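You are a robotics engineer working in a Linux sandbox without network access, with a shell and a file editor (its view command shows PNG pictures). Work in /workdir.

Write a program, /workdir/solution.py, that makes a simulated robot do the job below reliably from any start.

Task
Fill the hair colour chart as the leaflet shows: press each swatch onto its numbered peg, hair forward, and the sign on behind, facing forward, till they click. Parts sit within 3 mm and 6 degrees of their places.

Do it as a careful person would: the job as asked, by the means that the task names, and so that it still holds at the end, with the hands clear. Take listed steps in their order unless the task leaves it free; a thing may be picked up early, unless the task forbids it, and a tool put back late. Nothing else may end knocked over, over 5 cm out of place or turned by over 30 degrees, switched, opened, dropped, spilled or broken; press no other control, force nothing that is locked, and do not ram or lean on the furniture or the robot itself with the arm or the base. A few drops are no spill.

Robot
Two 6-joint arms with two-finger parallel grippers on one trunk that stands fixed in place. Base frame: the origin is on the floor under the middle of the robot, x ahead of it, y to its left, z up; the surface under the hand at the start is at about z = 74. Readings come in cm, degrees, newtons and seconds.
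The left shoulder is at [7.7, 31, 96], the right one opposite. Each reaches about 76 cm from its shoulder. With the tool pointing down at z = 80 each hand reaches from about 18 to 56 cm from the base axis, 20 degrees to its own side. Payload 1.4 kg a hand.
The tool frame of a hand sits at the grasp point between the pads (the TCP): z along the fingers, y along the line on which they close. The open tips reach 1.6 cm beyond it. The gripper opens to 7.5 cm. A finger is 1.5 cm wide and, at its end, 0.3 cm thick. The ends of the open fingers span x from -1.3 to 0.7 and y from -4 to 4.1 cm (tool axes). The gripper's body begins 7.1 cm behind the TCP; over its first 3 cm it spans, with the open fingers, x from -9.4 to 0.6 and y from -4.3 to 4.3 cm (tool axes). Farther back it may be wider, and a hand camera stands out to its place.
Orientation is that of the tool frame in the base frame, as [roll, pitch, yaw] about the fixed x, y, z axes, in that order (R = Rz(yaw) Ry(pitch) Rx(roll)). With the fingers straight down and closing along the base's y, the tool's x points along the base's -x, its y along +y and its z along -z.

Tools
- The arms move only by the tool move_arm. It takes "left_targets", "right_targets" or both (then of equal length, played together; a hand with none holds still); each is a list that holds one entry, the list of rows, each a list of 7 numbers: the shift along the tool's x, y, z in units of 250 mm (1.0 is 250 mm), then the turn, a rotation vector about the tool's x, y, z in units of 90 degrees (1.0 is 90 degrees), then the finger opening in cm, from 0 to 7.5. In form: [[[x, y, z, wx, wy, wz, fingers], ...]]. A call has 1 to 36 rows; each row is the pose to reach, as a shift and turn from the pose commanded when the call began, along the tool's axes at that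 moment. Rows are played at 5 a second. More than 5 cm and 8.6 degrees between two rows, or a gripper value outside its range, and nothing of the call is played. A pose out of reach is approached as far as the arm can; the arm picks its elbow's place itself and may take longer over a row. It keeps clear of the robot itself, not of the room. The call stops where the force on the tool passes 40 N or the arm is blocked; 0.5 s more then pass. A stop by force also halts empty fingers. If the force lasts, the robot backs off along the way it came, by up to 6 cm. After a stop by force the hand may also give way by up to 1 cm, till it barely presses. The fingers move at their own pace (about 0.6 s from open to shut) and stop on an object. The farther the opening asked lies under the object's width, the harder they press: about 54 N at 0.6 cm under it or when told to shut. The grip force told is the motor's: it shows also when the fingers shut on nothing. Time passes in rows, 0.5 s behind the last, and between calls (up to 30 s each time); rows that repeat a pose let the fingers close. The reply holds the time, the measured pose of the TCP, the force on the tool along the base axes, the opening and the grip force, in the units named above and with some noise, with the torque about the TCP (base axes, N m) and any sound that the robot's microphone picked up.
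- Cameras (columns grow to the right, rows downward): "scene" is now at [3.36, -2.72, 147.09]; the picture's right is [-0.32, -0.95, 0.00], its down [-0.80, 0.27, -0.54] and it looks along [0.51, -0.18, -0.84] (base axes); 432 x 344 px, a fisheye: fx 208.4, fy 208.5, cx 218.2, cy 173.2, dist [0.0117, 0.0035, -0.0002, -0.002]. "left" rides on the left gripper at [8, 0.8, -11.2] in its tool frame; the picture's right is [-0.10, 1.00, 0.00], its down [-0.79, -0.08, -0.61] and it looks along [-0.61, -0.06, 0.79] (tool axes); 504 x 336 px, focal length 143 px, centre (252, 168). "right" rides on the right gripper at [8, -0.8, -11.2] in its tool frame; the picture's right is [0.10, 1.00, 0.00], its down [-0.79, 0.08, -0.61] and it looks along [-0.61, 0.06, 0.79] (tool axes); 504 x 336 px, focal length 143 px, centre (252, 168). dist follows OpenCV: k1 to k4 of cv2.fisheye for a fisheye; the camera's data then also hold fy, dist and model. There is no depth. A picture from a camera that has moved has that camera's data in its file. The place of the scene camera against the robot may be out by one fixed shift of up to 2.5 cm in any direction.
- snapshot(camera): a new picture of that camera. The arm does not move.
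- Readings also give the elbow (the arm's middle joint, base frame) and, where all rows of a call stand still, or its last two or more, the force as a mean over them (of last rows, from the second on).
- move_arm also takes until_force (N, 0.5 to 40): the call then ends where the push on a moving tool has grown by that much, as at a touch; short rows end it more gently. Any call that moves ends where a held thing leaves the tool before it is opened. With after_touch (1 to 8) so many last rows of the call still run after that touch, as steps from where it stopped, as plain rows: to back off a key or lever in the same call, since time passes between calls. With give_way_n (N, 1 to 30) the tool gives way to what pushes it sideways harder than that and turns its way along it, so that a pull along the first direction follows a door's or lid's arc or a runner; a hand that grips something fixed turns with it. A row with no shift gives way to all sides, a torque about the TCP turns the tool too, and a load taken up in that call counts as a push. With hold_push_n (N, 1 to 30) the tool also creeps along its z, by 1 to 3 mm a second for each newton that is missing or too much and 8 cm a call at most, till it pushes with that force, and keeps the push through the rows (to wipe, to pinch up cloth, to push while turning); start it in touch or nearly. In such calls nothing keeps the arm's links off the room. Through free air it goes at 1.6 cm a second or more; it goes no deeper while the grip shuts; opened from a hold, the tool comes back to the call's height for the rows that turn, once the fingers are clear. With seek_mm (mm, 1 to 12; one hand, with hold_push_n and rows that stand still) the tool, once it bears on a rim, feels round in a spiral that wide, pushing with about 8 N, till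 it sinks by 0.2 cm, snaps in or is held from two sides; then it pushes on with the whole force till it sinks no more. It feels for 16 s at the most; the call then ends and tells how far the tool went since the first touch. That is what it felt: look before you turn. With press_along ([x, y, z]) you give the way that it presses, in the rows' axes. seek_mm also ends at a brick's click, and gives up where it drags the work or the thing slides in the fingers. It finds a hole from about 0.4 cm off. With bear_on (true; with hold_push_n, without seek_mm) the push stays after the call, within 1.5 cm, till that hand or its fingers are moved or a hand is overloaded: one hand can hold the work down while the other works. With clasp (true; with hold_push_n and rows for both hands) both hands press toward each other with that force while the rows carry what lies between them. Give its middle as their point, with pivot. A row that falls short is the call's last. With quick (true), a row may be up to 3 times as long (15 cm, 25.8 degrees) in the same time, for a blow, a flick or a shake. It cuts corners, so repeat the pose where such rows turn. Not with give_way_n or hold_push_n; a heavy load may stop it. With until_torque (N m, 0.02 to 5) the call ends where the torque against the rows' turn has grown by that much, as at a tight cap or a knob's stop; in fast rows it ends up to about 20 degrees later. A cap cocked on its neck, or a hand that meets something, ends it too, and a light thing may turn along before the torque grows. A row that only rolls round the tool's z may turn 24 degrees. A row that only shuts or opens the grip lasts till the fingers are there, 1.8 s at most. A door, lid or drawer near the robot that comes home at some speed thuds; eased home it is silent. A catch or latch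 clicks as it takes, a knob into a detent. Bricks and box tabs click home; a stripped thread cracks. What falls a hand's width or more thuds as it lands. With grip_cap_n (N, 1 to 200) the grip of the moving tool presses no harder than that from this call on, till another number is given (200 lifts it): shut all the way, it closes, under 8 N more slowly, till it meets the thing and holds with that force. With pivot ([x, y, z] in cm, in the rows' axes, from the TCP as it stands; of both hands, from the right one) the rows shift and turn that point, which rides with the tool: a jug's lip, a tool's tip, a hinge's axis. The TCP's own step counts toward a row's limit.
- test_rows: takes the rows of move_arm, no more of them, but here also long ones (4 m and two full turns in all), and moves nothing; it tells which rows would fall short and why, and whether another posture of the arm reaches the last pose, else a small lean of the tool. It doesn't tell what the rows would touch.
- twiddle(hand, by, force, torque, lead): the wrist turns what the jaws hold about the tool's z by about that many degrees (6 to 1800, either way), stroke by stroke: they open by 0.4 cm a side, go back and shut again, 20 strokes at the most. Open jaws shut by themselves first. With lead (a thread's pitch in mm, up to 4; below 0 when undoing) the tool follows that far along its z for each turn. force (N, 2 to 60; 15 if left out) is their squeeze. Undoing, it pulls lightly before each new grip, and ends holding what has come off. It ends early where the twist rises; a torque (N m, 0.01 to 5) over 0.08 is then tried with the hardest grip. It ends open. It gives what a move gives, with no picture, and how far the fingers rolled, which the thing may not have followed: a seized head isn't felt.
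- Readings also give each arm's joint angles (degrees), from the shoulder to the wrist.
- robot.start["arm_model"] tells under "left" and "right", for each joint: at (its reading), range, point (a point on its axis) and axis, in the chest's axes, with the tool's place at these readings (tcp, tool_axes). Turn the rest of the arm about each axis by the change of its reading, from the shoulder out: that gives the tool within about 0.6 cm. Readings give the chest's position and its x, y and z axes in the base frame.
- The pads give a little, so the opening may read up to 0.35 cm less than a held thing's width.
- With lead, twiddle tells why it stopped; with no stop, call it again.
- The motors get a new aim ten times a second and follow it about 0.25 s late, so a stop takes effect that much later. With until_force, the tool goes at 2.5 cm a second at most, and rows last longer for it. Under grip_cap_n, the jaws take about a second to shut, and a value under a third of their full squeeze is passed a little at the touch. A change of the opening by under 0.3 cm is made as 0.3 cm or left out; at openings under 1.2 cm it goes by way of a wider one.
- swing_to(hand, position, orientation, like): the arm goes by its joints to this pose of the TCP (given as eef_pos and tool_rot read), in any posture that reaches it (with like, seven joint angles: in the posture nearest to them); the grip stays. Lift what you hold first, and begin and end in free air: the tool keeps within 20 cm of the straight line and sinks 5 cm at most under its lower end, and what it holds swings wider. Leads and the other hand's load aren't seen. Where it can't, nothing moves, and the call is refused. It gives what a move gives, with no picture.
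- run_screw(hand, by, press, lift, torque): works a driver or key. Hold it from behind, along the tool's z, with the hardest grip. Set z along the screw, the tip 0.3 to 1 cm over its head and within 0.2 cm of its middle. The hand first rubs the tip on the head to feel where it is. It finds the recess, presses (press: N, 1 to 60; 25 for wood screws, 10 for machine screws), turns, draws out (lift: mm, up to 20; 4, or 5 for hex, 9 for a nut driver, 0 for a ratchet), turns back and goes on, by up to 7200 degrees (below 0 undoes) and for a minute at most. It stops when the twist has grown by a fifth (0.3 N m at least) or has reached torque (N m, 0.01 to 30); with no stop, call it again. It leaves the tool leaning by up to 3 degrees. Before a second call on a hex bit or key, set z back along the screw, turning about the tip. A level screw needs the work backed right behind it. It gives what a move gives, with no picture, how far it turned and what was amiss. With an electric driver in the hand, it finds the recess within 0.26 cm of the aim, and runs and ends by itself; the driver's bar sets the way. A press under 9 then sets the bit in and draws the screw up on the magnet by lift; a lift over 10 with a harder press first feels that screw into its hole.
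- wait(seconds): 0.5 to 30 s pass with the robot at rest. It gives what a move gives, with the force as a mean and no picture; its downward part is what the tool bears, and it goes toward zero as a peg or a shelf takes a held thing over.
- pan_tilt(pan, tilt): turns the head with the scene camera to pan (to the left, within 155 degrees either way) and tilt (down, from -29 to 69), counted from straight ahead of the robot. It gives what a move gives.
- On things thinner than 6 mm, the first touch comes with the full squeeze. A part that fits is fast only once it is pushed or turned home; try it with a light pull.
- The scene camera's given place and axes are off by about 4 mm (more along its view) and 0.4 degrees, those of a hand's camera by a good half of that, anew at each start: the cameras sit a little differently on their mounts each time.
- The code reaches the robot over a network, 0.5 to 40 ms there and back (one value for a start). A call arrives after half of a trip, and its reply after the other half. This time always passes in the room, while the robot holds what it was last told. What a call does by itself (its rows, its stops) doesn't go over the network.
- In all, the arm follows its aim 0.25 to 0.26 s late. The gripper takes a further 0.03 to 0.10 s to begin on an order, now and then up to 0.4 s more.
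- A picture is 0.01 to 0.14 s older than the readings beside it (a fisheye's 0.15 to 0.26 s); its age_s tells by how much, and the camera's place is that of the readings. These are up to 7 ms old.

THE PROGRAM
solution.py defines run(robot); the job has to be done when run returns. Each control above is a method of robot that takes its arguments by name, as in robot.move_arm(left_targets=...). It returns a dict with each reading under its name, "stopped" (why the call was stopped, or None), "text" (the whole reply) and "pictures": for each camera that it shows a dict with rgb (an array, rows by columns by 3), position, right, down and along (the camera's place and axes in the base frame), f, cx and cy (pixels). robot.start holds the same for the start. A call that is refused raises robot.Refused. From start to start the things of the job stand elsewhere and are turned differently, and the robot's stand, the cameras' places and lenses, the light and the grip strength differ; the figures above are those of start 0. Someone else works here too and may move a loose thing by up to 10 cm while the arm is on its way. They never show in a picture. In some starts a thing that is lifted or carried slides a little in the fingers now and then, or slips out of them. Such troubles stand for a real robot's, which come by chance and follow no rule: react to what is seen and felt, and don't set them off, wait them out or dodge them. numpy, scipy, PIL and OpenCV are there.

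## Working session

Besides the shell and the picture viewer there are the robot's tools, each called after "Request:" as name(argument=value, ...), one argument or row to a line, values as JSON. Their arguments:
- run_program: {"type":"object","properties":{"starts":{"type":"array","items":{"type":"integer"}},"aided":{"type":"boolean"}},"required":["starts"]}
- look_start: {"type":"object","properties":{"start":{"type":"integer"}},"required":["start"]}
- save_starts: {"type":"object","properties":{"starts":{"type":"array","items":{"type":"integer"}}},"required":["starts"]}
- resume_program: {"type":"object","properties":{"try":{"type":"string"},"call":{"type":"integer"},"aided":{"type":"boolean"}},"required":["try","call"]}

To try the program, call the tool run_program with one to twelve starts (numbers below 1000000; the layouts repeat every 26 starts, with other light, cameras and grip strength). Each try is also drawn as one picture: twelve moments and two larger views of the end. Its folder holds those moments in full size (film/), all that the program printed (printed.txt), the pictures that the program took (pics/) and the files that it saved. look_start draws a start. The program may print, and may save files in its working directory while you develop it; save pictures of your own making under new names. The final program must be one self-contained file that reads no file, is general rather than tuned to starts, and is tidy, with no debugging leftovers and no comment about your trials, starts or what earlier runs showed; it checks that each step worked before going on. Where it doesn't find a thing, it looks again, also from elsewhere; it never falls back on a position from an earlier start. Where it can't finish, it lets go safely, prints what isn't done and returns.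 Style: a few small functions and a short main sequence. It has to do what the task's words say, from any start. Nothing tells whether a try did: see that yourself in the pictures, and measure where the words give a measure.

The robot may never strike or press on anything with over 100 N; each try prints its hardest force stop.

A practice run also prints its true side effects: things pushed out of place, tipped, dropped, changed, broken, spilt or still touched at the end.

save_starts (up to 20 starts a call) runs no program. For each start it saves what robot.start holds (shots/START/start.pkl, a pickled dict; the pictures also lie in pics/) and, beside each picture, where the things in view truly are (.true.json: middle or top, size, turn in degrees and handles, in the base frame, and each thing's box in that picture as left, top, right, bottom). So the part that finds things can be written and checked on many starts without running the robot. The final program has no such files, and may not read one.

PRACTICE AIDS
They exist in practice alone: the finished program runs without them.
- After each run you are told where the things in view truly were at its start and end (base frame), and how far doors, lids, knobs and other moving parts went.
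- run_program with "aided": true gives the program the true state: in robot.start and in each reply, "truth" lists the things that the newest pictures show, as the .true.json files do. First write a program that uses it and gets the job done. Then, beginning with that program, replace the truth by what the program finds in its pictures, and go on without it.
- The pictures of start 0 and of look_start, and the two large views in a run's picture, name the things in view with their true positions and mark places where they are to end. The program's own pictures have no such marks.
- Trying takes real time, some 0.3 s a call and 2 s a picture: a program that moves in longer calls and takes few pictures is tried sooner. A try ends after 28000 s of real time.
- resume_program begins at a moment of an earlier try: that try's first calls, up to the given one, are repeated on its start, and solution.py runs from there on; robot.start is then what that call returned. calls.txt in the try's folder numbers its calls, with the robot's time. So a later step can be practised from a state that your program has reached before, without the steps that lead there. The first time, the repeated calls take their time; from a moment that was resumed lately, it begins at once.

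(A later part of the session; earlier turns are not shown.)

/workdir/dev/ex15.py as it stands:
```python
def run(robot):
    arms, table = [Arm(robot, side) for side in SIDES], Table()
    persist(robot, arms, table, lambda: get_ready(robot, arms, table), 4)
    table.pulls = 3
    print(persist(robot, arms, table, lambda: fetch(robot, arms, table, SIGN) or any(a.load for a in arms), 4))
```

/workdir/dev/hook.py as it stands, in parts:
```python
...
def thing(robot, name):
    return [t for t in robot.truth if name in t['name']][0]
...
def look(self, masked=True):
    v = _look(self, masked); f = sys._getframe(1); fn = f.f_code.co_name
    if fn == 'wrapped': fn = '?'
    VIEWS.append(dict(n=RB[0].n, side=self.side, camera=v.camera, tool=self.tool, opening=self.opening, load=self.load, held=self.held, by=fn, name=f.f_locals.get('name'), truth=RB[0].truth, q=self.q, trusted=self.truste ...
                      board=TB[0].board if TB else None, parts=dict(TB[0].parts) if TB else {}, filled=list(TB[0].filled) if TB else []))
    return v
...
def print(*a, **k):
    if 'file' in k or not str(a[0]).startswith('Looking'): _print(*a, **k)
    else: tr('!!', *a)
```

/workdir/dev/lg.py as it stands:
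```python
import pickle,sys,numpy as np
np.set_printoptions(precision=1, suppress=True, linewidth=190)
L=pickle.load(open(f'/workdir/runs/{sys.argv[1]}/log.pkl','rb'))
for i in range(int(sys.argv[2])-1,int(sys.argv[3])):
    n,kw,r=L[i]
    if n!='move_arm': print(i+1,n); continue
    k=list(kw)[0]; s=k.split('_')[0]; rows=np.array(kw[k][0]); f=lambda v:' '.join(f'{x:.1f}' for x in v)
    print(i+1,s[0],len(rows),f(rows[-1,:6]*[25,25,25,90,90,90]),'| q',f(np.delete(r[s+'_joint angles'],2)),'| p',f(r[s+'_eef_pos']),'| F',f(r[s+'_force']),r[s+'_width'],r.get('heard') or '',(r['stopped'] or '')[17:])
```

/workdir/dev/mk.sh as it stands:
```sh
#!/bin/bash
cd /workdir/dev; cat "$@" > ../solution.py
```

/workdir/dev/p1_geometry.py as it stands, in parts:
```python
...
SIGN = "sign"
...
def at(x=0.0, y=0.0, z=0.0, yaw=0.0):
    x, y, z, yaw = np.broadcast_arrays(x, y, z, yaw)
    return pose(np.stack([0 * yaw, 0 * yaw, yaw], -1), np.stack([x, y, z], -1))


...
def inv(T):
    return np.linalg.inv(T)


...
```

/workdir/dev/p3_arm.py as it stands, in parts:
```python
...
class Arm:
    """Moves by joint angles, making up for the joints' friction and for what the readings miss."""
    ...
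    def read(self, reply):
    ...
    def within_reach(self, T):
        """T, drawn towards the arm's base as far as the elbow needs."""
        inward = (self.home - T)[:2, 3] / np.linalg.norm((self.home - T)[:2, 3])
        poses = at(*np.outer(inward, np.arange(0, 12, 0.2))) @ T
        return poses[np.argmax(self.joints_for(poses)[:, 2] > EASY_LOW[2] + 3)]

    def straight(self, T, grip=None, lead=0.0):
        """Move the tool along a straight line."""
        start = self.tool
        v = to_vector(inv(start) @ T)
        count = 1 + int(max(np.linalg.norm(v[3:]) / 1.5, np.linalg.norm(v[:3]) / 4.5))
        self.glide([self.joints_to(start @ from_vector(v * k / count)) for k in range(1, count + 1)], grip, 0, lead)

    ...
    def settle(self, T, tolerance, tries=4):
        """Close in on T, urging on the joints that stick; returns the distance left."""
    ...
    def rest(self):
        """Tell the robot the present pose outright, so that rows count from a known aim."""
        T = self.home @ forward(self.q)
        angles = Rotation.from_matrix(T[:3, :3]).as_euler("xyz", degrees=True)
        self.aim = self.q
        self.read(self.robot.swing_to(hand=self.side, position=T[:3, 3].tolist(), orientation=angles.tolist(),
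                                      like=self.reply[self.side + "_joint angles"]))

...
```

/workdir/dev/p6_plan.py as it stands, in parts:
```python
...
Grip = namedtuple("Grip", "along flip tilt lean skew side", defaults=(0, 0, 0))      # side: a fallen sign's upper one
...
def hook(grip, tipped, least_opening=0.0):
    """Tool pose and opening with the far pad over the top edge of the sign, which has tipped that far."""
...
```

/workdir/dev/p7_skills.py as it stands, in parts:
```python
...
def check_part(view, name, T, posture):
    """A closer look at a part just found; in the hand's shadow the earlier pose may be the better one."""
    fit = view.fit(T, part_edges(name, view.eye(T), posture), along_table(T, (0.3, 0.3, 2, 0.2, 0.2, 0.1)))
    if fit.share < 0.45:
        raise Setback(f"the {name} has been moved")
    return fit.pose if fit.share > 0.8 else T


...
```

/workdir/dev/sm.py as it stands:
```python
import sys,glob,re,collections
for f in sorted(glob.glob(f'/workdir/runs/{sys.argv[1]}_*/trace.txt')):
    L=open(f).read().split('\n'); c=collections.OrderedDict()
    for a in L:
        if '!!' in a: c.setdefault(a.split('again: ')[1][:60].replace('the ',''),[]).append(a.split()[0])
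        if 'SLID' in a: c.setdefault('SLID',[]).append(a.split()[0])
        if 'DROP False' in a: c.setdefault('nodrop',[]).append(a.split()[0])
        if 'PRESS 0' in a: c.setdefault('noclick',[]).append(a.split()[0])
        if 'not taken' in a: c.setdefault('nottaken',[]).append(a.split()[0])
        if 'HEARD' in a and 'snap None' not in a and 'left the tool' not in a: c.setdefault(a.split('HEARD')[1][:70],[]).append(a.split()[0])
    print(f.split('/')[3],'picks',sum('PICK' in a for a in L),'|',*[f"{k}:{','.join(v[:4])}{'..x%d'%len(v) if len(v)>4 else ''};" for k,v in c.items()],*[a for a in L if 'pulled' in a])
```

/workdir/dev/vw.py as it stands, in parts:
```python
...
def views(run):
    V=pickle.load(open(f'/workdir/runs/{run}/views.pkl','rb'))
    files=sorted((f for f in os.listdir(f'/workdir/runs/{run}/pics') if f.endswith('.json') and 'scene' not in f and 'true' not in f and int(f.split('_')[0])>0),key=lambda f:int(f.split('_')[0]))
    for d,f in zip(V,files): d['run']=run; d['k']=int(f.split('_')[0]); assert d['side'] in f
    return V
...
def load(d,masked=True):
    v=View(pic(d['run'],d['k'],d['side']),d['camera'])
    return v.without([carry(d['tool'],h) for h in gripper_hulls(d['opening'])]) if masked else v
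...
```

Request:
run_program(
  starts=[21,210,203,2,214,219],
  aided=true,
)

```text
start 21: the program ran to its end; ended at 190 s after 108 calls; force stops 0; side effects: chart sign is still touched; picture: runs/044_start21/film.png
truly, at the start (base frame, cm): colour chart board middle [53.2, 4.1, 75.1], turned 19.0 degrees; rose pink hair swatch middle [52.0, 27.8, 74.9], turned 87.0 degrees; copper hair swatch middle [51.9, 32.8, 74.9], turned -90.0 degrees; teal hair swatch middle [39.0, 34.2, 74.9], turned -71.0 degrees; platinum hair swatch middle [67.3, 24.3, 74.9], turned -100.0 degrees; cherry red hair swatch middle [63.2, 33.3, 74.9], turned -88.0 degrees; black hair swatch middle [52.5, 44.3, 74.9], turned -69.0 degrees; moss green hair swatch middle [51.6, -17.2, 74.9], turned -91.0 degrees; golden hair swatch middle [45.7, -22.5, 74.9], turned -104.0 degrees; violet hair swatch middle [48.1, -31.3, 74.9], turned -62.0 degrees; chestnut hair swatch middle [61.1, -15.7, 74.9], turned -92.0 degrees; ink blue hair swatch middle [62.6, -22.4, 74.9], turned 67.0 degrees; slate grey hair swatch middle [57.8, -32.5, 74.9], turned -72.0 degrees; hair colour sign middle [77.5, -14.1, 77.4], turned -105.0 degrees
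truly, at the end (base frame, cm): colour chart board middle [53.2, 4.1, 75.1], turned 19.0 degrees; rose pink hair swatch middle [52.0, 27.8, 74.9], turned 87.0 degrees; copper hair swatch middle [51.9, 32.8, 74.9], turned -90.0 degrees; teal hair swatch middle [39.0, 34.2, 74.9], turned -71.0 degrees; platinum hair swatch middle [67.3, 24.3, 74.9], turned -100.0 degrees; cherry red hair swatch middle [63.2, 33.3, 74.9], turned -88.0 degrees; black hair swatch middle [52.5, 44.3, 74.9], turned -69.0 degrees; moss green hair swatch middle [51.6, -17.2, 74.9], turned -91.0 degrees; golden hair swatch middle [45.7, -22.5, 74.9], turned -104.0 degrees; violet hair swatch middle [48.1, -31.3, 74.9], turned -62.0 degrees; chestnut hair swatch middle [61.1, -15.7, 74.9], turned -92.0 degrees; ink blue hair swatch middle [62.6, -22.4, 74.9], turned 67.0 degrees; slate grey hair swatch middle [57.8, -32.5, 74.9], turned -72.0 degrees; hair colour sign middle [73.9, -13.2, 78.8], turned -105.0 degrees; colour chart leaflet middle [85.8, 20.3, 87.3], turned -91.0 degrees
True

start 210: the program ran to its end; ended at 164 s after 88 calls; force stops 0; side effects: none; picture: runs/044_start210/film.png
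truly, at the start (base frame, cm): colour chart board middle [50.9, -0.9, 75.1], turned -90.0 degrees; rose pink hair swatch middle [39.4, 21.1, 74.9], turned -21.0 degrees; copper hair swatch middle [44.8, 28.4, 74.9], turned -92.0 degrees; teal hair swatch middle [41.6, 36.6, 74.9], turned -91.0 degrees; platinum hair swatch middle [52.6, 20.5, 74.9], turned 82.0 degrees; cherry red hair swatch middle [58.9, 26.4, 74.9], turned 92.0 degrees; black hair swatch middle [59.3, 37.2, 74.9], turned -68.0 degrees; moss green hair swatch middle [39.1, -21.0, 74.9], turned -101.0 degrees; golden hair swatch middle [41.2, -27.1, 74.9], turned -99.0 degrees; violet hair swatch middle [47.1, -38.9, 74.9], turned -64.0 degrees; chestnut hair swatch middle [59.9, -20.0, 74.9], turned -83.0 degrees; ink blue hair swatch middle [63.0, -28.3, 74.9], turned -107.0 degrees; slate grey hair swatch middle [52.2, -28.2, 74.9], turned -70.0 degrees; hair colour sign middle [79.1, -22.3, 77.4], turned -76.0 degrees
truly, at the end (base frame, cm): colour chart board middle [50.9, -0.9, 75.1], turned -90.0 degrees; rose pink hair swatch middle [39.4, 21.1, 74.9], turned -21.0 degrees; copper hair swatch middle [44.8, 28.4, 74.9], turned -92.0 degrees; teal hair swatch middle [41.6, 36.6, 74.9], turned -91.0 degrees; platinum hair swatch middle [52.6, 20.5, 74.9], turned 82.0 degrees; cherry red hair swatch middle [58.9, 26.4, 74.9], turned 92.0 degrees; black hair swatch middle [59.3, 37.2, 74.9], turned -68.0 degrees; moss green hair swatch middle [39.1, -21.0, 74.9], turned -101.0 degrees; golden hair swatch middle [41.2, -27.1, 74.9], turned -99.0 degrees; violet hair swatch middle [47.1, -38.9, 74.9], turned -64.0 degrees; chestnut hair swatch middle [59.9, -20.0, 74.9], turned -83.0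 degrees; ink blue hair swatch middle [63.0, -28.3, 74.9], turned -107.0 degrees; slate grey hair swatch middle [52.2, -28.2, 74.9], turned -70.0 degrees; hair colour sign middle [79.1, -22.3, 77.4], turned -76.0 degrees
False

start 203: the program ran to its end; ended at 197 s after 109 calls; force stops 0; side effects: chart sign is still touched; picture: runs/044_start203/film.png
truly, at the start (base frame, cm): colour chart board middle [53.2, 4.1, 75.1], turned 19.0 degrees; rose pink hair swatch middle [52.0, 27.8, 74.9], turned 87.0 degrees; copper hair swatch middle [51.9, 32.8, 74.9], turned -90.0 degrees; teal hair swatch middle [39.0, 34.2, 74.9], turned -71.0 degrees; platinum hair swatch middle [67.3, 24.3, 74.9], turned -100.0 degrees; cherry red hair swatch middle [63.2, 33.3, 74.9], turned -88.0 degrees; black hair swatch middle [52.5, 44.3, 74.9], turned -69.0 degrees; moss green hair swatch middle [51.6, -17.2, 74.9], turned -91.0 degrees; golden hair swatch middle [45.7, -22.5, 74.9], turned -104.0 degrees; violet hair swatch middle [48.1, -31.3, 74.9], turned -62.0 degrees; chestnut hair swatch middle [61.1, -15.7, 74.9], turned -92.0 degrees; ink blue hair swatch middle [62.6, -22.4, 74.9], turned 67.0 degrees; slate grey hair swatch middle [57.8, -32.5, 74.9], turned -72.0 degrees; hair colour sign middle [77.5, -14.1, 77.4], turned -105.0 degrees
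truly, at the end (base frame, cm): colour chart board middle [53.2, 4.1, 75.1], turned 19.0 degrees; rose pink hair swatch middle [52.0, 27.8, 74.9], turned 87.0 degrees; copper hair swatch middle [51.9, 32.8, 74.9], turned -90.0 degrees; teal hair swatch middle [39.0, 34.2, 74.9], turned -71.0 degrees; platinum hair swatch middle [67.3, 24.3, 74.9], turned -100.0 degrees; cherry red hair swatch middle [63.2, 33.3, 74.9], turned -88.0 degrees; black hair swatch middle [52.5, 44.3, 74.9], turned -69.0 degrees; moss green hair swatch middle [51.6, -17.2, 74.9], turned -91.0 degrees; golden hair swatch middle [45.7, -22.5, 74.9], turned -104.0 degrees; violet hair swatch middle [48.1, -31.3, 74.9], turned -62.0 degrees; chestnut hair swatch middle [61.1, -15.7, 74.9], turned -92.0 degrees; ink blue hair swatch middle [62.6, -22.4, 74.9], turned 67.0 degrees; slate grey hair swatch middle [57.8, -32.5, 74.9], turned -72.0 degrees; hair colour sign middle [73.8, -13.3, 78.8], turned -104.0 degrees; colour chart leaflet middle [85.8, 20.3, 87.3], turned -91.0 degrees
True

start 2: the program ran to its end; ended at 166 s after 88 calls; force stops 0; side effects: none; picture: runs/044_start2/film.png
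truly, at the start (base frame, cm): colour chart board middle [50.9, -0.9, 75.1], turned -90.0 degrees; rose pink hair swatch middle [39.4, 21.1, 74.9], turned -21.0 degrees; copper hair swatch middle [44.8, 28.4, 74.9], turned -92.0 degrees; teal hair swatch middle [41.6, 36.6, 74.9], turned -91.0 degrees; platinum hair swatch middle [52.6, 20.5, 74.9], turned 82.0 degrees; cherry red hair swatch middle [58.9, 26.4, 74.9], turned 92.0 degrees; black hair swatch middle [59.3, 37.2, 74.9], turned -68.0 degrees; moss green hair swatch middle [39.1, -21.0, 74.9], turned -101.0 degrees; golden hair swatch middle [41.2, -27.1, 74.9], turned -99.0 degrees; violet hair swatch middle [47.1, -38.9, 74.9], turned -64.0 degrees; chestnut hair swatch middle [59.9, -20.0, 74.9], turned -83.0 degrees; ink blue hair swatch middle [63.0, -28.3, 74.9], turned -107.0 degrees; slate grey hair swatch middle [52.2, -28.2, 74.9], turned -70.0 degrees; hair colour sign middle [79.1, -22.3, 77.4], turned -76.0 degrees
truly, at the end (base frame, cm): colour chart board middle [50.9, -0.9, 75.1], turned -90.0 degrees; rose pink hair swatch middle [39.4, 21.1, 74.9], turned -21.0 degrees; copper hair swatch middle [44.8, 28.4, 74.9], turned -92.0 degrees; teal hair swatch middle [41.6, 36.6, 74.9], turned -91.0 degrees; platinum hair swatch middle [52.6, 20.5, 74.9], turned 82.0 degrees; cherry red hair swatch middle [58.9, 26.4, 74.9], turned 92.0 degrees; black hair swatch middle [59.3, 37.2, 74.9], turned -68.0 degrees; moss green hair swatch middle [39.1, -21.0, 74.9], turned -101.0 degrees; golden hair swatch middle [41.2, -27.1, 74.9], turned -99.0 degrees; violet hair swatch middle [47.1, -38.9, 74.9], turned -64.0 degrees; chestnut hair swatch middle [59.9, -20.0, 74.9], turned -83.0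 degrees; ink blue hair swatch middle [63.0, -28.3, 74.9], turned -107.0 degrees; slate grey hair swatch middle [52.2, -28.2, 74.9], turned -70.0 degrees; hair colour sign middle [79.1, -22.3, 77.4], turned -76.0 degrees
False

start 214: the program ran to its end; ended at 172 s after 88 calls; force stops 0; side effects: none; picture: runs/044_start214/film.png
truly, at the start (base frame, cm): colour chart board middle [48.6, 0.4, 75.1], turned -91.0 degrees; rose pink hair swatch middle [37.3, 20.5, 74.9], turned -82.0 degrees; copper hair swatch middle [39.6, 26.8, 74.9], turned -79.0 degrees; teal hair swatch middle [44.2, 36.3, 74.9], turned -110.0 degrees; platinum hair swatch middle [55.9, 20.1, 74.9], turned -98.0 degrees; cherry red hair swatch middle [53.5, 26.5, 74.9], turned -66.0 degrees; black hair swatch middle [57.4, 34.6, 74.9], turned 42.0 degrees; moss green hair swatch middle [41.7, -21.0, 74.9], turned -96.0 degrees; golden hair swatch middle [43.0, -27.3, 74.9], turned -115.0 degrees; violet hair swatch middle [35.5, -36.4, 74.9], turned -59.0 degrees; chestnut hair swatch middle [59.1, -21.3, 74.9], turned -120.0 degrees; ink blue hair swatch middle [54.7, -28.7, 74.9], turned -92.0 degrees; slate grey hair swatch middle [65.3, -35.5, 74.9], turned -84.0 degrees; hair colour sign middle [73.2, -19.7, 77.4], turned -61.0 degrees
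truly, at the end (base frame, cm): colour chart board middle [48.6, 0.4, 75.1], turned -91.0 degrees; rose pink hair swatch middle [37.3, 20.5, 74.9], turned -82.0 degrees; copper hair swatch middle [39.6, 26.8, 74.9], turned -79.0 degrees; teal hair swatch middle [44.2, 36.3, 74.9], turned -110.0 degrees; platinum hair swatch middle [55.9, 20.1, 74.9], turned -98.0 degrees; cherry red hair swatch middle [53.5, 26.5, 74.9], turned -66.0 degrees; black hair swatch middle [57.4, 34.6, 74.9], turned 42.0 degrees; moss green hair swatch middle [41.7, -21.0, 74.9], turned -96.0 degrees; golden hair swatch middle [43.0, -27.3, 74.9], turned -115.0 degrees; violet hair swatch middle [35.5, -36.4, 74.9], turned -59.0 degrees; chestnut hair swatch middle [59.1, -21.3, 74.9], turned -120.0 degrees; ink blue hair swatch middle [54.7, -28.7, 74.9], turned -92.0 degrees; slate grey hair swatch middle [65.3, -35.5, 74.9], turned -84.0 degrees; hair colour sign middle [73.2, -19.7, 77.4], turned -61.0 degrees
False

start 219: the program ran to its end; ended at 190 s after 110 calls; force stops 0; side effects: chart sign is still touched; picture: runs/044_start219/film.png
truly, at the start (base frame, cm): colour chart board middle [42.7, -1.7, 75.1], turned 175.0 degrees; rose pink hair swatch middle [47.5, 14.8, 74.9], turned -98.0 degrees; copper hair swatch middle [33.1, 22.1, 74.9], turned -120.0 degrees; teal hair swatch middle [46.5, 29.6, 74.9], turned -62.0 degrees; platinum hair swatch middle [66.0, 19.4, 74.9], turned -75.0 degrees; cherry red hair swatch middle [64.1, 26.6, 74.9], turned -77.0 degrees; black hair swatch middle [63.7, 35.5, 74.9], turned -17.0 degrees; moss green hair swatch middle [47.8, -20.8, 74.9], turned -88.0 degrees; golden hair swatch middle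 [46.6, -26.8, 74.9], turned -84.0 degrees; violet hair swatch middle [44.0, -38.1, 74.9], turned -88.0 degrees; chestnut hair swatch middle [64.5, -19.2, 74.9], turned -61.0 degrees; ink blue hair swatch middle [59.7, -27.2, 74.9], turned -62.0 degrees; slate grey hair swatch middle [56.7, -38.1, 74.9], turned -88.0 degrees; hair colour sign middle [76.4, -24.7, 77.4], turned -69.0 degrees
truly, at the end (base frame, cm): colour chart board middle [42.7, -1.7, 75.1], turned 175.0 degrees; rose pink hair swatch middle [47.5, 14.8, 74.9], turned -98.0 degrees; copper hair swatch middle [33.1, 22.1, 74.9], turned -120.0 degrees; teal hair swatch middle [46.5, 29.6, 74.9], turned -62.0 degrees; platinum hair swatch middle [66.0, 19.4, 74.9], turned -75.0 degrees; cherry red hair swatch middle [64.1, 26.6, 74.9], turned -77.0 degrees; black hair swatch middle [63.7, 35.5, 74.9], turned -17.0 degrees; moss green hair swatch middle [47.8, -20.8, 74.9], turned -88.0 degrees; golden hair swatch middle [46.6, -26.8, 74.9], turned -84.0 degrees; violet hair swatch middle [44.0, -38.1, 74.9], turned -88.0 degrees; chestnut hair swatch middle [64.5, -19.2, 74.9], turned -61.0 degrees; ink blue hair swatch middle [59.7, -27.2, 74.9], turned -62.0 degrees; slate grey hair swatch middle [56.7, -38.1, 74.9], turned -88.0 degrees; hair colour sign middle [72.9, -25.9, 79.3], turned -69.0 degrees; colour chart leaflet middle [82.8, 8.7, 87.3], turned -86.0 degrees
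True
```

```bash
cd /workdir/dev; python sm.py 044 | cut -c1-150; python t29.py 044 2>&1 | tail -4; sed -i '/table.pulls = 3/d' ex15.py; ./mk.sh p[1-8]_*.py ex15.py hook.py
```

```text
044_start2 picks 0 | no grasp brings sign to its place:79,82,85,88;
044_start203 picks 1 |
044_start21 picks 1 |
044_start210 picks 0 | no grasp brings sign to its place:79,82,85,88;
044_start214 picks 0 | no grasp brings sign to its place:79,82,85,88;
044_start219 picks 1 |
044_start203 (2.5, 0, 0, 60) elbow 53 -0.0/-0.1 +0.1/+0.2 +0.2/+0.3 +0.3/+0.3 +0.4/+0.5 +0.5/+0.9 +0.6/+1.0 +0.5/+0.7 -0.1/-0.3 -0.1/-0.4 -0.1/-0.4 +0.0/-0.3 -0.1/-0.4 16
044_start21 (2.5, 0, 0, 60) elbow 53 +0.1/-0.1 +0.3/-0.0 +0.3/+0.2 +0.3/+0.3 +0.3/+0.4 +0.4/+0.7 +0.5/+0.8 +0.2/+0.3 -0.0/-0.3 -0.0/-0.5 +0.1/-0.4 -0.0/-0.4 -0.0/-0.4 18
044_start219 (0, 180, 0, 50) elbow 54  2
```

Request:
run_program(
  starts=[210,2,214,20],
  aided=true,
)

```text
start 210: the program ran to its end; ended at 387 s after 241 calls; force stops 0; side effects: chart sign is still touched; picture: runs/045_start210/film.png
truly, at the start (base frame, cm): colour chart board middle [50.9, -0.9, 75.1], turned -90.0 degrees; rose pink hair swatch middle [39.4, 21.1, 74.9], turned -21.0 degrees; copper hair swatch middle [44.8, 28.4, 74.9], turned -92.0 degrees; teal hair swatch middle [41.6, 36.6, 74.9], turned -91.0 degrees; platinum hair swatch middle [52.6, 20.5, 74.9], turned 82.0 degrees; cherry red hair swatch middle [58.9, 26.4, 74.9], turned 92.0 degrees; black hair swatch middle [59.3, 37.2, 74.9], turned -68.0 degrees; moss green hair swatch middle [39.1, -21.0, 74.9], turned -101.0 degrees; golden hair swatch middle [41.2, -27.1, 74.9], turned -99.0 degrees; violet hair swatch middle [47.1, -38.9, 74.9], turned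 -64.0 degrees; chestnut hair swatch middle [59.9, -20.0, 74.9], turned -83.0 degrees; ink blue hair swatch middle [63.0, -28.3, 74.9], turned -107.0 degrees; slate grey hair swatch middle [52.2, -28.2, 74.9], turned -70.0 degrees; hair colour sign middle [79.1, -22.3, 77.4], turned -76.0 degrees
truly, at the end (base frame, cm): colour chart board middle [42.7, 0.6, 75.1], turned -88.0 degrees; rose pink hair swatch middle [39.4, 21.1, 74.9], turned -21.0 degrees; copper hair swatch middle [44.8, 28.4, 74.9], turned -92.0 degrees; teal hair swatch middle [41.6, 36.6, 74.9], turned -91.0 degrees; platinum hair swatch middle [52.6, 20.5, 74.9], turned 82.0 degrees; cherry red hair swatch middle [58.9, 26.4, 74.9], turned 92.0 degrees; black hair swatch middle [59.3, 37.2, 74.9], turned -68.0 degrees; moss green hair swatch middle [39.1, -21.0, 74.9], turned -101.0 degrees; golden hair swatch middle [41.2, -27.1, 74.9], turned -99.0 degrees; violet hair swatch middle [47.1, -38.9, 74.9], turned -64.0 degrees; chestnut hair swatch middle [59.9, -20.0, 74.9], turned -83.0 degrees; ink blue hair swatch middle [63.0, -28.3, 74.9], turned -107.0 degrees; slate grey hair swatch middle [52.2, -28.2, 74.9], turned -70.0 degrees; hair colour sign middle [75.6, -23.1, 78.7], turned -77.0 degrees; colour chart leaflet middle [80.5, 15.9, 87.3], turned -101.0 degrees
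True

start 2: the program ran to its end; ended at 310 s after 194 calls; force stops 0; side effects: none; picture: runs/045_start2/film.png
truly, at the start (base frame, cm): colour chart board middle [50.9, -0.9, 75.1], turned -90.0 degrees; rose pink hair swatch middle [39.4, 21.1, 74.9], turned -21.0 degrees; copper hair swatch middle [44.8, 28.4, 74.9], turned -92.0 degrees; teal hair swatch middle [41.6, 36.6, 74.9], turned -91.0 degrees; platinum hair swatch middle [52.6, 20.5, 74.9], turned 82.0 degrees; cherry red hair swatch middle [58.9, 26.4, 74.9], turned 92.0 degrees; black hair swatch middle [59.3, 37.2, 74.9], turned -68.0 degrees; moss green hair swatch middle [39.1, -21.0, 74.9], turned -101.0 degrees; golden hair swatch middle [41.2, -27.1, 74.9], turned -99.0 degrees; violet hair swatch middle [47.1, -38.9, 74.9], turned -64.0 degrees; chestnut hair swatch middle [59.9, -20.0, 74.9], turned -83.0 degrees; ink blue hair swatch middle [63.0, -28.3, 74.9], turned -107.0 degrees; slate grey hair swatch middle [52.2, -28.2, 74.9], turned -70.0 degrees; hair colour sign middle [79.1, -22.3, 77.4], turned -76.0 degrees
truly, at the end (base frame, cm): colour chart board middle [45.1, 1.2, 75.1], turned -89.0 degrees; rose pink hair swatch middle [39.4, 21.1, 74.9], turned -21.0 degrees; copper hair swatch middle [44.8, 28.4, 74.9], turned -92.0 degrees; teal hair swatch middle [41.6, 36.6, 74.9], turned -91.0 degrees; platinum hair swatch middle [52.6, 20.5, 74.9], turned 82.0 degrees; cherry red hair swatch middle [58.9, 26.4, 74.9], turned 92.0 degrees; black hair swatch middle [59.3, 37.2, 74.9], turned -68.0 degrees; moss green hair swatch middle [39.1, -21.0, 74.9], turned -101.0 degrees; golden hair swatch middle [41.2, -27.1, 74.9], turned -99.0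 degrees; violet hair swatch middle [47.1, -38.9, 74.9], turned -64.0 degrees; chestnut hair swatch middle [59.9, -20.0, 74.9], turned -83.0 degrees; ink blue hair swatch middle [63.0, -28.3, 74.9], turned -107.0 degrees; slate grey hair swatch middle [52.2, -28.2, 74.9], turned -70.0 degrees; hair colour sign middle [79.1, -22.3, 77.4], turned -76.0 degrees; colour chart leaflet middle [80.5, 15.9, 87.3], turned -101.0 degrees
False

start 214: the program ran to its end; ended at 222 s after 128 calls; force stops 0; side effects: chart sign is still touched; picture: runs/045_start214/film.png
truly, at the start (base frame, cm): colour chart board middle [48.6, 0.4, 75.1], turned -91.0 degrees; rose pink hair swatch middle [37.3, 20.5, 74.9], turned -82.0 degrees; copper hair swatch middle [39.6, 26.8, 74.9], turned -79.0 degrees; teal hair swatch middle [44.2, 36.3, 74.9], turned -110.0 degrees; platinum hair swatch middle [55.9, 20.1, 74.9], turned -98.0 degrees; cherry red hair swatch middle [53.5, 26.5, 74.9], turned -66.0 degrees; black hair swatch middle [57.4, 34.6, 74.9], turned 42.0 degrees; moss green hair swatch middle [41.7, -21.0, 74.9], turned -96.0 degrees; golden hair swatch middle [43.0, -27.3, 74.9], turned -115.0 degrees; violet hair swatch middle [35.5, -36.4, 74.9], turned -59.0 degrees; chestnut hair swatch middle [59.1, -21.3, 74.9], turned -120.0 degrees; ink blue hair swatch middle [54.7, -28.7, 74.9], turned -92.0 degrees; slate grey hair swatch middle [65.3, -35.5, 74.9], turned -84.0 degrees; hair colour sign middle [73.2, -19.7, 77.4], turned -61.0 degrees
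truly, at the end (base frame, cm): colour chart board middle [44.6, 1.6, 75.1], turned -90.0 degrees; rose pink hair swatch middle [37.3, 20.5, 74.9], turned -82.0 degrees; copper hair swatch middle [39.6, 26.8, 74.9], turned -79.0 degrees; teal hair swatch middle [44.2, 36.3, 74.9], turned -110.0 degrees; platinum hair swatch middle [55.9, 20.1, 74.9], turned -98.0 degrees; cherry red hair swatch middle [53.5, 26.5, 74.9], turned -66.0 degrees; black hair swatch middle [57.4, 34.6, 74.9], turned 42.0 degrees; moss green hair swatch middle [41.7, -21.0, 74.9], turned -96.0 degrees; golden hair swatch middle [43.0, -27.3, 74.9], turned -115.0 degrees; violet hair swatch middle [35.5, -36.4, 74.9], turned -59.0 degrees; chestnut hair swatch middle [59.1, -21.3, 74.9], turned -120.0 degrees; ink blue hair swatch middle [54.7, -28.7, 74.9], turned -92.0 degrees; slate grey hair swatch middle [65.3, -35.5, 74.9], turned -84.0 degrees; hair colour sign middle [70.0, -21.2, 79.6], turned -61.0 degrees; colour chart leaflet middle [78.4, 18.1, 87.3], turned -95.0 degrees
True

start 20: the program ran to its end; ended at 219 s after 130 calls; force stops 0; side effects: chart sign is still touched; picture: runs/045_start20/film.png
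truly, at the start (base frame, cm): colour chart board middle [48.9, 9.3, 75.1], turned -88.0 degrees; rose pink hair swatch middle [43.9, 32.5, 74.9], turned -79.0 degrees; copper hair swatch middle [47.1, 39.0, 74.9], turned -91.0 degrees; teal hair swatch middle [46.1, 45.3, 74.9], turned -89.0 degrees; platinum hair swatch middle [60.6, 31.1, 74.9], turned -77.0 degrees; cherry red hair swatch middle [59.7, 37.5, 74.9], turned -81.0 degrees; black hair swatch middle [64.7, 48.4, 74.9], turned 48.0 degrees; moss green hair swatch middle [39.9, -10.8, 74.9], turned -70.0 degrees; golden hair swatch middle [44.6, -17.3, 74.9], turned -102.0 degrees; violet hair swatch middle [39.6, -24.4, 74.9], turned -59.0 degrees; chestnut hair swatch middle [52.7, -10.6, 74.9], turned -80.0 degrees; ink blue hair swatch middle [55.8, -17.0, 74.9], turned -89.0 degrees; slate grey hair swatch middle [63.5, -28.1, 74.9], turned 110.0 degrees; hair colour sign middle [72.9, -17.7, 77.4], turned -94.0 degrees
truly, at the end (base frame, cm): colour chart board middle [46.7, 9.3, 75.1], turned -88.0 degrees; rose pink hair swatch middle [43.9, 32.5, 74.9], turned -79.0 degrees; copper hair swatch middle [47.1, 39.0, 74.9], turned -91.0 degrees; teal hair swatch middle [46.1, 45.3, 74.9], turned -89.0 degrees; platinum hair swatch middle [60.6, 31.1, 74.9], turned -77.0 degrees; cherry red hair swatch middle [59.7, 37.5, 74.9], turned -81.0 degrees; black hair swatch middle [64.7, 48.4, 74.9], turned 48.0 degrees; moss green hair swatch middle [39.9, -10.8, 74.9], turned -70.0 degrees; golden hair swatch middle [44.6, -17.3, 74.9], turned -102.0 degrees; violet hair swatch middle [39.6, -24.4, 74.9], turned -59.0 degrees; chestnut hair swatch middle [52.7, -10.6, 74.9], turned -80.0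 degrees; ink blue hair swatch middle [55.8, -17.0, 74.9], turned -89.0 degrees; slate grey hair swatch middle [63.5, -28.1, 74.9], turned 110.0 degrees; hair colour sign middle [69.6, -17.5, 79.9], turned -94.0 degrees; colour chart leaflet middle [81.4, 17.5, 87.3], turned -97.0 degrees
True
```

```bash
cd /workdir/dev; python sm.py 045 | cut -c1-190; grep -h "PICK sign\|part2" ../runs/045_start2/trace.txt ../runs/045_start210/trace.txt; python t29.py 045 2>&1 | tail -4; n=$(grep -m1 "PICK sign" ../runs/045_start2/trace.txt | cut -d' ' -f1); python lg.py 045_start2 $((n+7)) $((n+26))
```

```text
045_start2 picks 3 | fingers missed sign:132,162,192; 79 BOARD pulled [0. 0.] 0 [-6.  2.]
045_start20 picks 1 | 81 BOARD pulled [0. 0.] 0 [-2.  0.]
045_start210 picks 4 | left arm's views of board do not agree:40; fingers missed sign:147,177,209;
045_start214 picks 1 | 79 BOARD pulled [0. 0.] 0 [-4.  1.]
109 PICK sign right (-2, 180, 0, 60, 0, 0)
116  part2 share 0.92/107 [-0.14  0.02  0.09 -0.04]
140 PICK sign right (-2, 0, 15, 60, 0, 0)
146  part2 share 0.96/116 [-0.14  0.09 -0.02  0.05]
169 PICK sign right (-2, 0, 15, 60, 0, 0)
175  part2 share 0.97/117 [-0.04 -0.03  0.04  0.09]
121 PICK sign right (-2, 180, 0, 60, 0, 0)
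128  part2 share 0.97/112 [-0.14  0.02  0.05  0.07]
155 PICK sign right (-2, 0, 15, 60, 0, 0)
161  part2 share 0.96/115 [0.   0.02 0.02 0.12]
184 PICK sign right (-2, 180, 0, 60, 0, 0)
192  part2 share 0.95/114 [-0.09 -0.03  0.03 -0.  ]
217 PICK sign right (-2, 0, 15, 60, 0, 0)
223  part2 share 1.00/120 [-0.14  0.09  0.01  0.08]
045_start2 (-2.5, 180, 0, 60) elbow 47 +0.1/+0.2 +0.2/+0.1 +0.2/+0.2 +0.2/+0.2 +0.4/+0.9 -0.3/-0.5 -0.0/+0.0 -0.1/-0.3 -0.2/-0.2 -0.1/-0.3 -0.1/-0.2 -0.2/-0.2 -0.1/-0.1 16
045_start20 (2.5, 0, 0, 45) elbow 52  2
045_start210 (-2.5, 180, 0, 60) elbow 45  2
045_start214 (-2.5, 0, 15, 45) elbow 50 -0.2/-0.0 +0.3/-0.1 +0.2/+0.1 +0.2/+0.1 +0.1/+0.0 +0.0/-0.2 -0.2/-0.5 -0.1/-0.2 -0.2/-0.3 -0.2/-0.3 13
116 snapshot
117 r 1 -0.1 0.9 0.9 0.5 0.5 -0.2 | q 10.2 77.2 45.6 -2.4 85.8 -89.9 | p 78.0 -20.3 81.4 | F -5.5 -1.4 1.4 4.41  
118 r 2 0.1 2.4 1.4 -0.0 -0.1 -0.1 | q 10.3 81.7 43.0 -4.9 85.9 -90.0 | p 78.2 -20.1 78.8 | F -2.7 -1.0 1.2 4.41  
119 r 1 0.1 -1.5 -0.9 1.1 -0.1 0.2 | q 10.2 80.9 44.9 -6.2 85.9 -90.0 | p 78.0 -20.3 78.7 | F 6.9 1.9 -2.0 4.41  
120 r 1 -0.0 0.3 -0.5 -0.0 -0.2 -0.1 | q 10.2 78.5 49.7 -8.5 85.9 -90.0 | p 77.4 -20.4 78.8 | F 8.2 1.6 -2.7 4.41  
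121 r 1 0.6 0.3 -0.6 -0.0 0.4 0.2 | q 9.9 76.4 54.0 -10.6 85.7 -90.1 | p 76.8 -20.8 78.8 | F 6.0 1.8 -1.4 4.41  
122 r 1 -0.2 0.1 -0.5 -0.0 0.3 0.2 | q 10.0 74.4 57.3 -13.0 85.9 -90.1 | p 76.5 -20.8 79.6 | F 4.6 0.5 -0.2 3.72  
123 r 1 0.1 0.2 -0.4 -0.0 -0.4 0.1 | q 9.9 73.3 61.0 -13.7 85.6 -90.1 | p 75.4 -21.0 78.3 | F 7.0 1.4 -2.7 3.3  
124 r 1 0.1 0.3 -0.5 -0.0 0.6 -0.1 | q 9.9 72.1 63.2 -15.2 85.8 -90.1 | p 75.2 -21.2 78.8 | F 5.0 1.8 -1.9 3.0  
125 r 1 -0.2 0.3 -0.3 -0.0 -0.6 -0.0 | q 9.8 71.2 65.8 -16.6 85.5 -90.0 | p 74.6 -21.3 78.4 | F 4.4 1.0 -2.0 2.7  
126 r 1 -0.0 0.4 -0.4 -0.0 0.5 -0.5 | q 9.9 70.2 68.4 -18.3 85.9 -90.1 | p 74.1 -21.4 78.3 | F 3.7 0.8 -1.2 2.4  
127 r 1 -0.3 0.5 -0.2 -0.0 -0.7 0.3 | q 9.9 69.7 70.0 -19.3 85.5 -90.1 | p 73.7 -21.3 78.0 | F 3.7 0.6 -1.9 2.1  
128 r 1 0.6 0.5 -0.3 -0.0 0.9 0.1 | q 9.8 69.2 72.1 -21.0 85.6 -90.1 | p 73.2 -21.6 77.7 | F 1.0 1.0 -0.4 2.1  
129 r 1 -0.3 0.5 -0.2 -0.0 -0.3 -0.1 | q 9.8 68.8 73.7 -21.9 85.6 -90.1 | p 72.8 -21.6 77.4 | F 3.6 0.9 -2.4 1.8  
130 r 1 0.2 0.5 -0.2 -0.0 0.1 0.1 | q 9.7 68.6 75.1 -23.4 85.6 -90.2 | p 72.5 -21.8 77.2 | F 3.6 0.3 -0.5 1.5  
131 r 1 -0.8 1.6 1.3 -1.8 -0.6 0.2 | q 10.1 69.8 72.8 -22.4 85.8 -90.0 | p 73.0 -21.3 77.1 | F -2.6 -2.1 1.7 1.2  
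132 r 4 0.2 -0.8 -0.4 0.8 0.1 -0.1 | q 10.0 69.8 72.8 -22.4 85.7 -90.0 | p 73.0 -21.4 77.1 | F 0.8 1.1 0.1 0.0  
133 r 4 0.1 -0.0 -0.0 -0.0 -0.0 0.0 | q 10.0 69.8 72.8 -22.5 85.7 -90.0 | p 73.0 -21.4 77.1 | F 1.9 -0.3 -0.4 3.0  
134 r 4 -0.2 -4.8 -2.9 0.1 -0.0 -0.0 | q 9.8 62.6 74.3 -16.7 85.7 -90.0 | p 73.2 -21.5 82.2 | F 3.0 1.2 -1.7 3.0  
135 r 36 14.4 14.8 -53.7 -19.8 76.0 133.1 | q -46.4 8.6 99.7 72.8 88.4 -0.3 | p 24.4 -48.7 96.2 | F 1.7 -1.7 0.2 3.0  
```

```bash
cd /workdir/dev; cat > ex16.py <<'E'
def run(robot):
    import re
    txt = open('/workdir/runs/045_start2/trace.txt').read()
    robot.start['pictures'] = {'right': robot.snapshot(camera='right')['pictures']['right']}
    d = [d for d in pickle.load(open('/workdir/runs/045_start2/views.pkl', 'rb')) if d['n'] == 116][0]
    robot.start.update(robot.wait(seconds=0.5) | {'pictures': robot.start['pictures']})
    arm = Arm(robot, 'right')
    arm.error = np.array(re.findall(r'calib right \[([^\]]*)\]', txt)[-1].split(), float)
    arm.mount = inv(d['tool']) @ d['camera']; arm.rest()
    T = check_part(arm.look(), SIGN, d['parts'][SIGN], 0); grip = Grip(-2.5, 180, 0, 60)
    def show(tp, tool):
        arm.look(); t = thing(robot, 'sign'); e = (inv(T) @ arm.tool @ at(z=1.6))[:3, 3] - (tool @ at(z=1.6))[:3, 3]
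        return f"{tp}:{t['tilt']} ({e[1]:+.1f} {e[2]:+.1f})"
    for low, step, deeper in ((0, 5, 0), (0.4, 5, 0), (0.8, 5, 0), (0.4, 10, 0), (0.4, 5, 0.5)):
        tool, opening = hook(grip, 0)
        arm.straight(arm.within_reach(at(z=2.8) @ T @ tool), opening); arm.settle(T @ tool, 0.25)
        out = [show(0, tool)]
        for tp in range(step, 21, step):
            tool = hook(grip, tp, opening)[0] @ at(z=deeper)
            arm.straight(at(z=-low) @ T @ tool); out.append(show(tp, tool))
        print(low, step, deeper, *out)
        for tp in (15, 10, 5, 0): arm.straight(at(z=0.2) @ T @ hook(grip, tp, opening)[0])
        arm.look(); print('   back', thing(robot, 'sign')['centre'], thing(robot, 'sign')['tilt'])
E
./mk.sh p[1-8]_*.py ex16.py hook.py
```

```text
(no output)
```

Request:
resume_program(
  try="045_start2",
  call=115,
  aided=true,
)

```text
start 2: the program ran to its end; ended at 288 s after 117 calls; force stops 0; side effects: chart sign is still touched; picture: runs/046_start2/film.png
truly, at the start (base frame, cm): colour chart board middle [50.9, -0.9, 75.1], turned -90.0 degrees; rose pink hair swatch middle [39.4, 21.1, 74.9], turned -21.0 degrees; copper hair swatch middle [44.8, 28.4, 74.9], turned -92.0 degrees; teal hair swatch middle [41.6, 36.6, 74.9], turned -91.0 degrees; platinum hair swatch middle [52.6, 20.5, 74.9], turned 82.0 degrees; cherry red hair swatch middle [58.9, 26.4, 74.9], turned 92.0 degrees; black hair swatch middle [59.3, 37.2, 74.9], turned -68.0 degrees; moss green hair swatch middle [39.1, -21.0, 74.9], turned -101.0 degrees; golden hair swatch middle [41.2, -27.1, 74.9], turned -99.0 degrees; violet hair swatch middle [47.1, -38.9, 74.9], turned -64.0 degrees; chestnut hair swatch middle [59.9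, -20.0, 74.9], turned -83.0 degrees; ink blue hair swatch middle [63.0, -28.3, 74.9], turned -107.0 degrees; slate grey hair swatch middle [52.2, -28.2, 74.9], turned -70.0 degrees; hair colour sign middle [79.1, -22.3, 77.4], turned -76.0 degrees
truly, at the end (base frame, cm): colour chart board middle [45.1, 1.2, 75.1], turned -89.0 degrees; rose pink hair swatch middle [39.4, 21.1, 74.9], turned -21.0 degrees; copper hair swatch middle [44.8, 28.4, 74.9], turned -92.0 degrees; teal hair swatch middle [41.6, 36.6, 74.9], turned -91.0 degrees; platinum hair swatch middle [52.6, 20.5, 74.9], turned 82.0 degrees; cherry red hair swatch middle [58.9, 26.4, 74.9], turned 92.0 degrees; black hair swatch middle [59.3, 37.2, 74.9], turned -68.0 degrees; moss green hair swatch middle [39.1, -21.0, 74.9], turned -101.0 degrees; golden hair swatch middle [41.2, -27.1, 74.9], turned -99.0 degrees; violet hair swatch middle [47.1, -38.9, 74.9], turned -64.0 degrees; chestnut hair swatch middle [59.9, -20.0, 74.9], turned -83.0 degrees; ink blue hair swatch middle [63.0, -28.3, 74.9], turned -107.0 degrees; slate grey hair swatch middle [52.2, -28.2, 74.9], turned -70.0 degrees; hair colour sign middle [79.1, -22.2, 77.4], turned -76.0 degrees; colour chart leaflet middle [80.5, 15.9, 87.3], turned -101.0 degrees
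0 5 0 0:0 (-0.0 +0.1) 5:2 (+0.0 +0.1) 10:7 (+0.1 +0.1) 15:12 (+0.0 +0.2) 20:16 (+0.2 +0.2)
   back [79.1, -22.3, 77.4] 0
0.4 5 0 0:0 (-0.0 -0.1) 5:1 (+0.2 +0.0) 10:6 (+0.3 +0.1) 15:11 (+0.3 +0.1) 20:16 (+0.3 +0.1)
   back [79.1, -22.3, 77.4] 0
0.8 5 0 0:0 (-0.1 -0.0) 5:0 (+0.3 -0.0) 10:4 (+0.4 +0.1) 15:9 (+0.5 +0.1) 20:14 (+0.5 +0.2)
   back [79.1, -22.3, 77.4] 0
0.4 10 0 0:0 (-0.2 +0.0) 10:5 (+0.2 +0.1) 20:15 (+0.3 +0.2)
   back [79.1, -22.3, 77.4] 0
0.4 5 0.5 0:0 (-0.2 +0.1) 5:0 (+0.2 +0.1) 10:4 (+0.3 +0.1) 15:9 (+0.4 +0.2) 20:14 (+0.3 +0.3)
   back [79.1, -22.2, 77.4] 0
```

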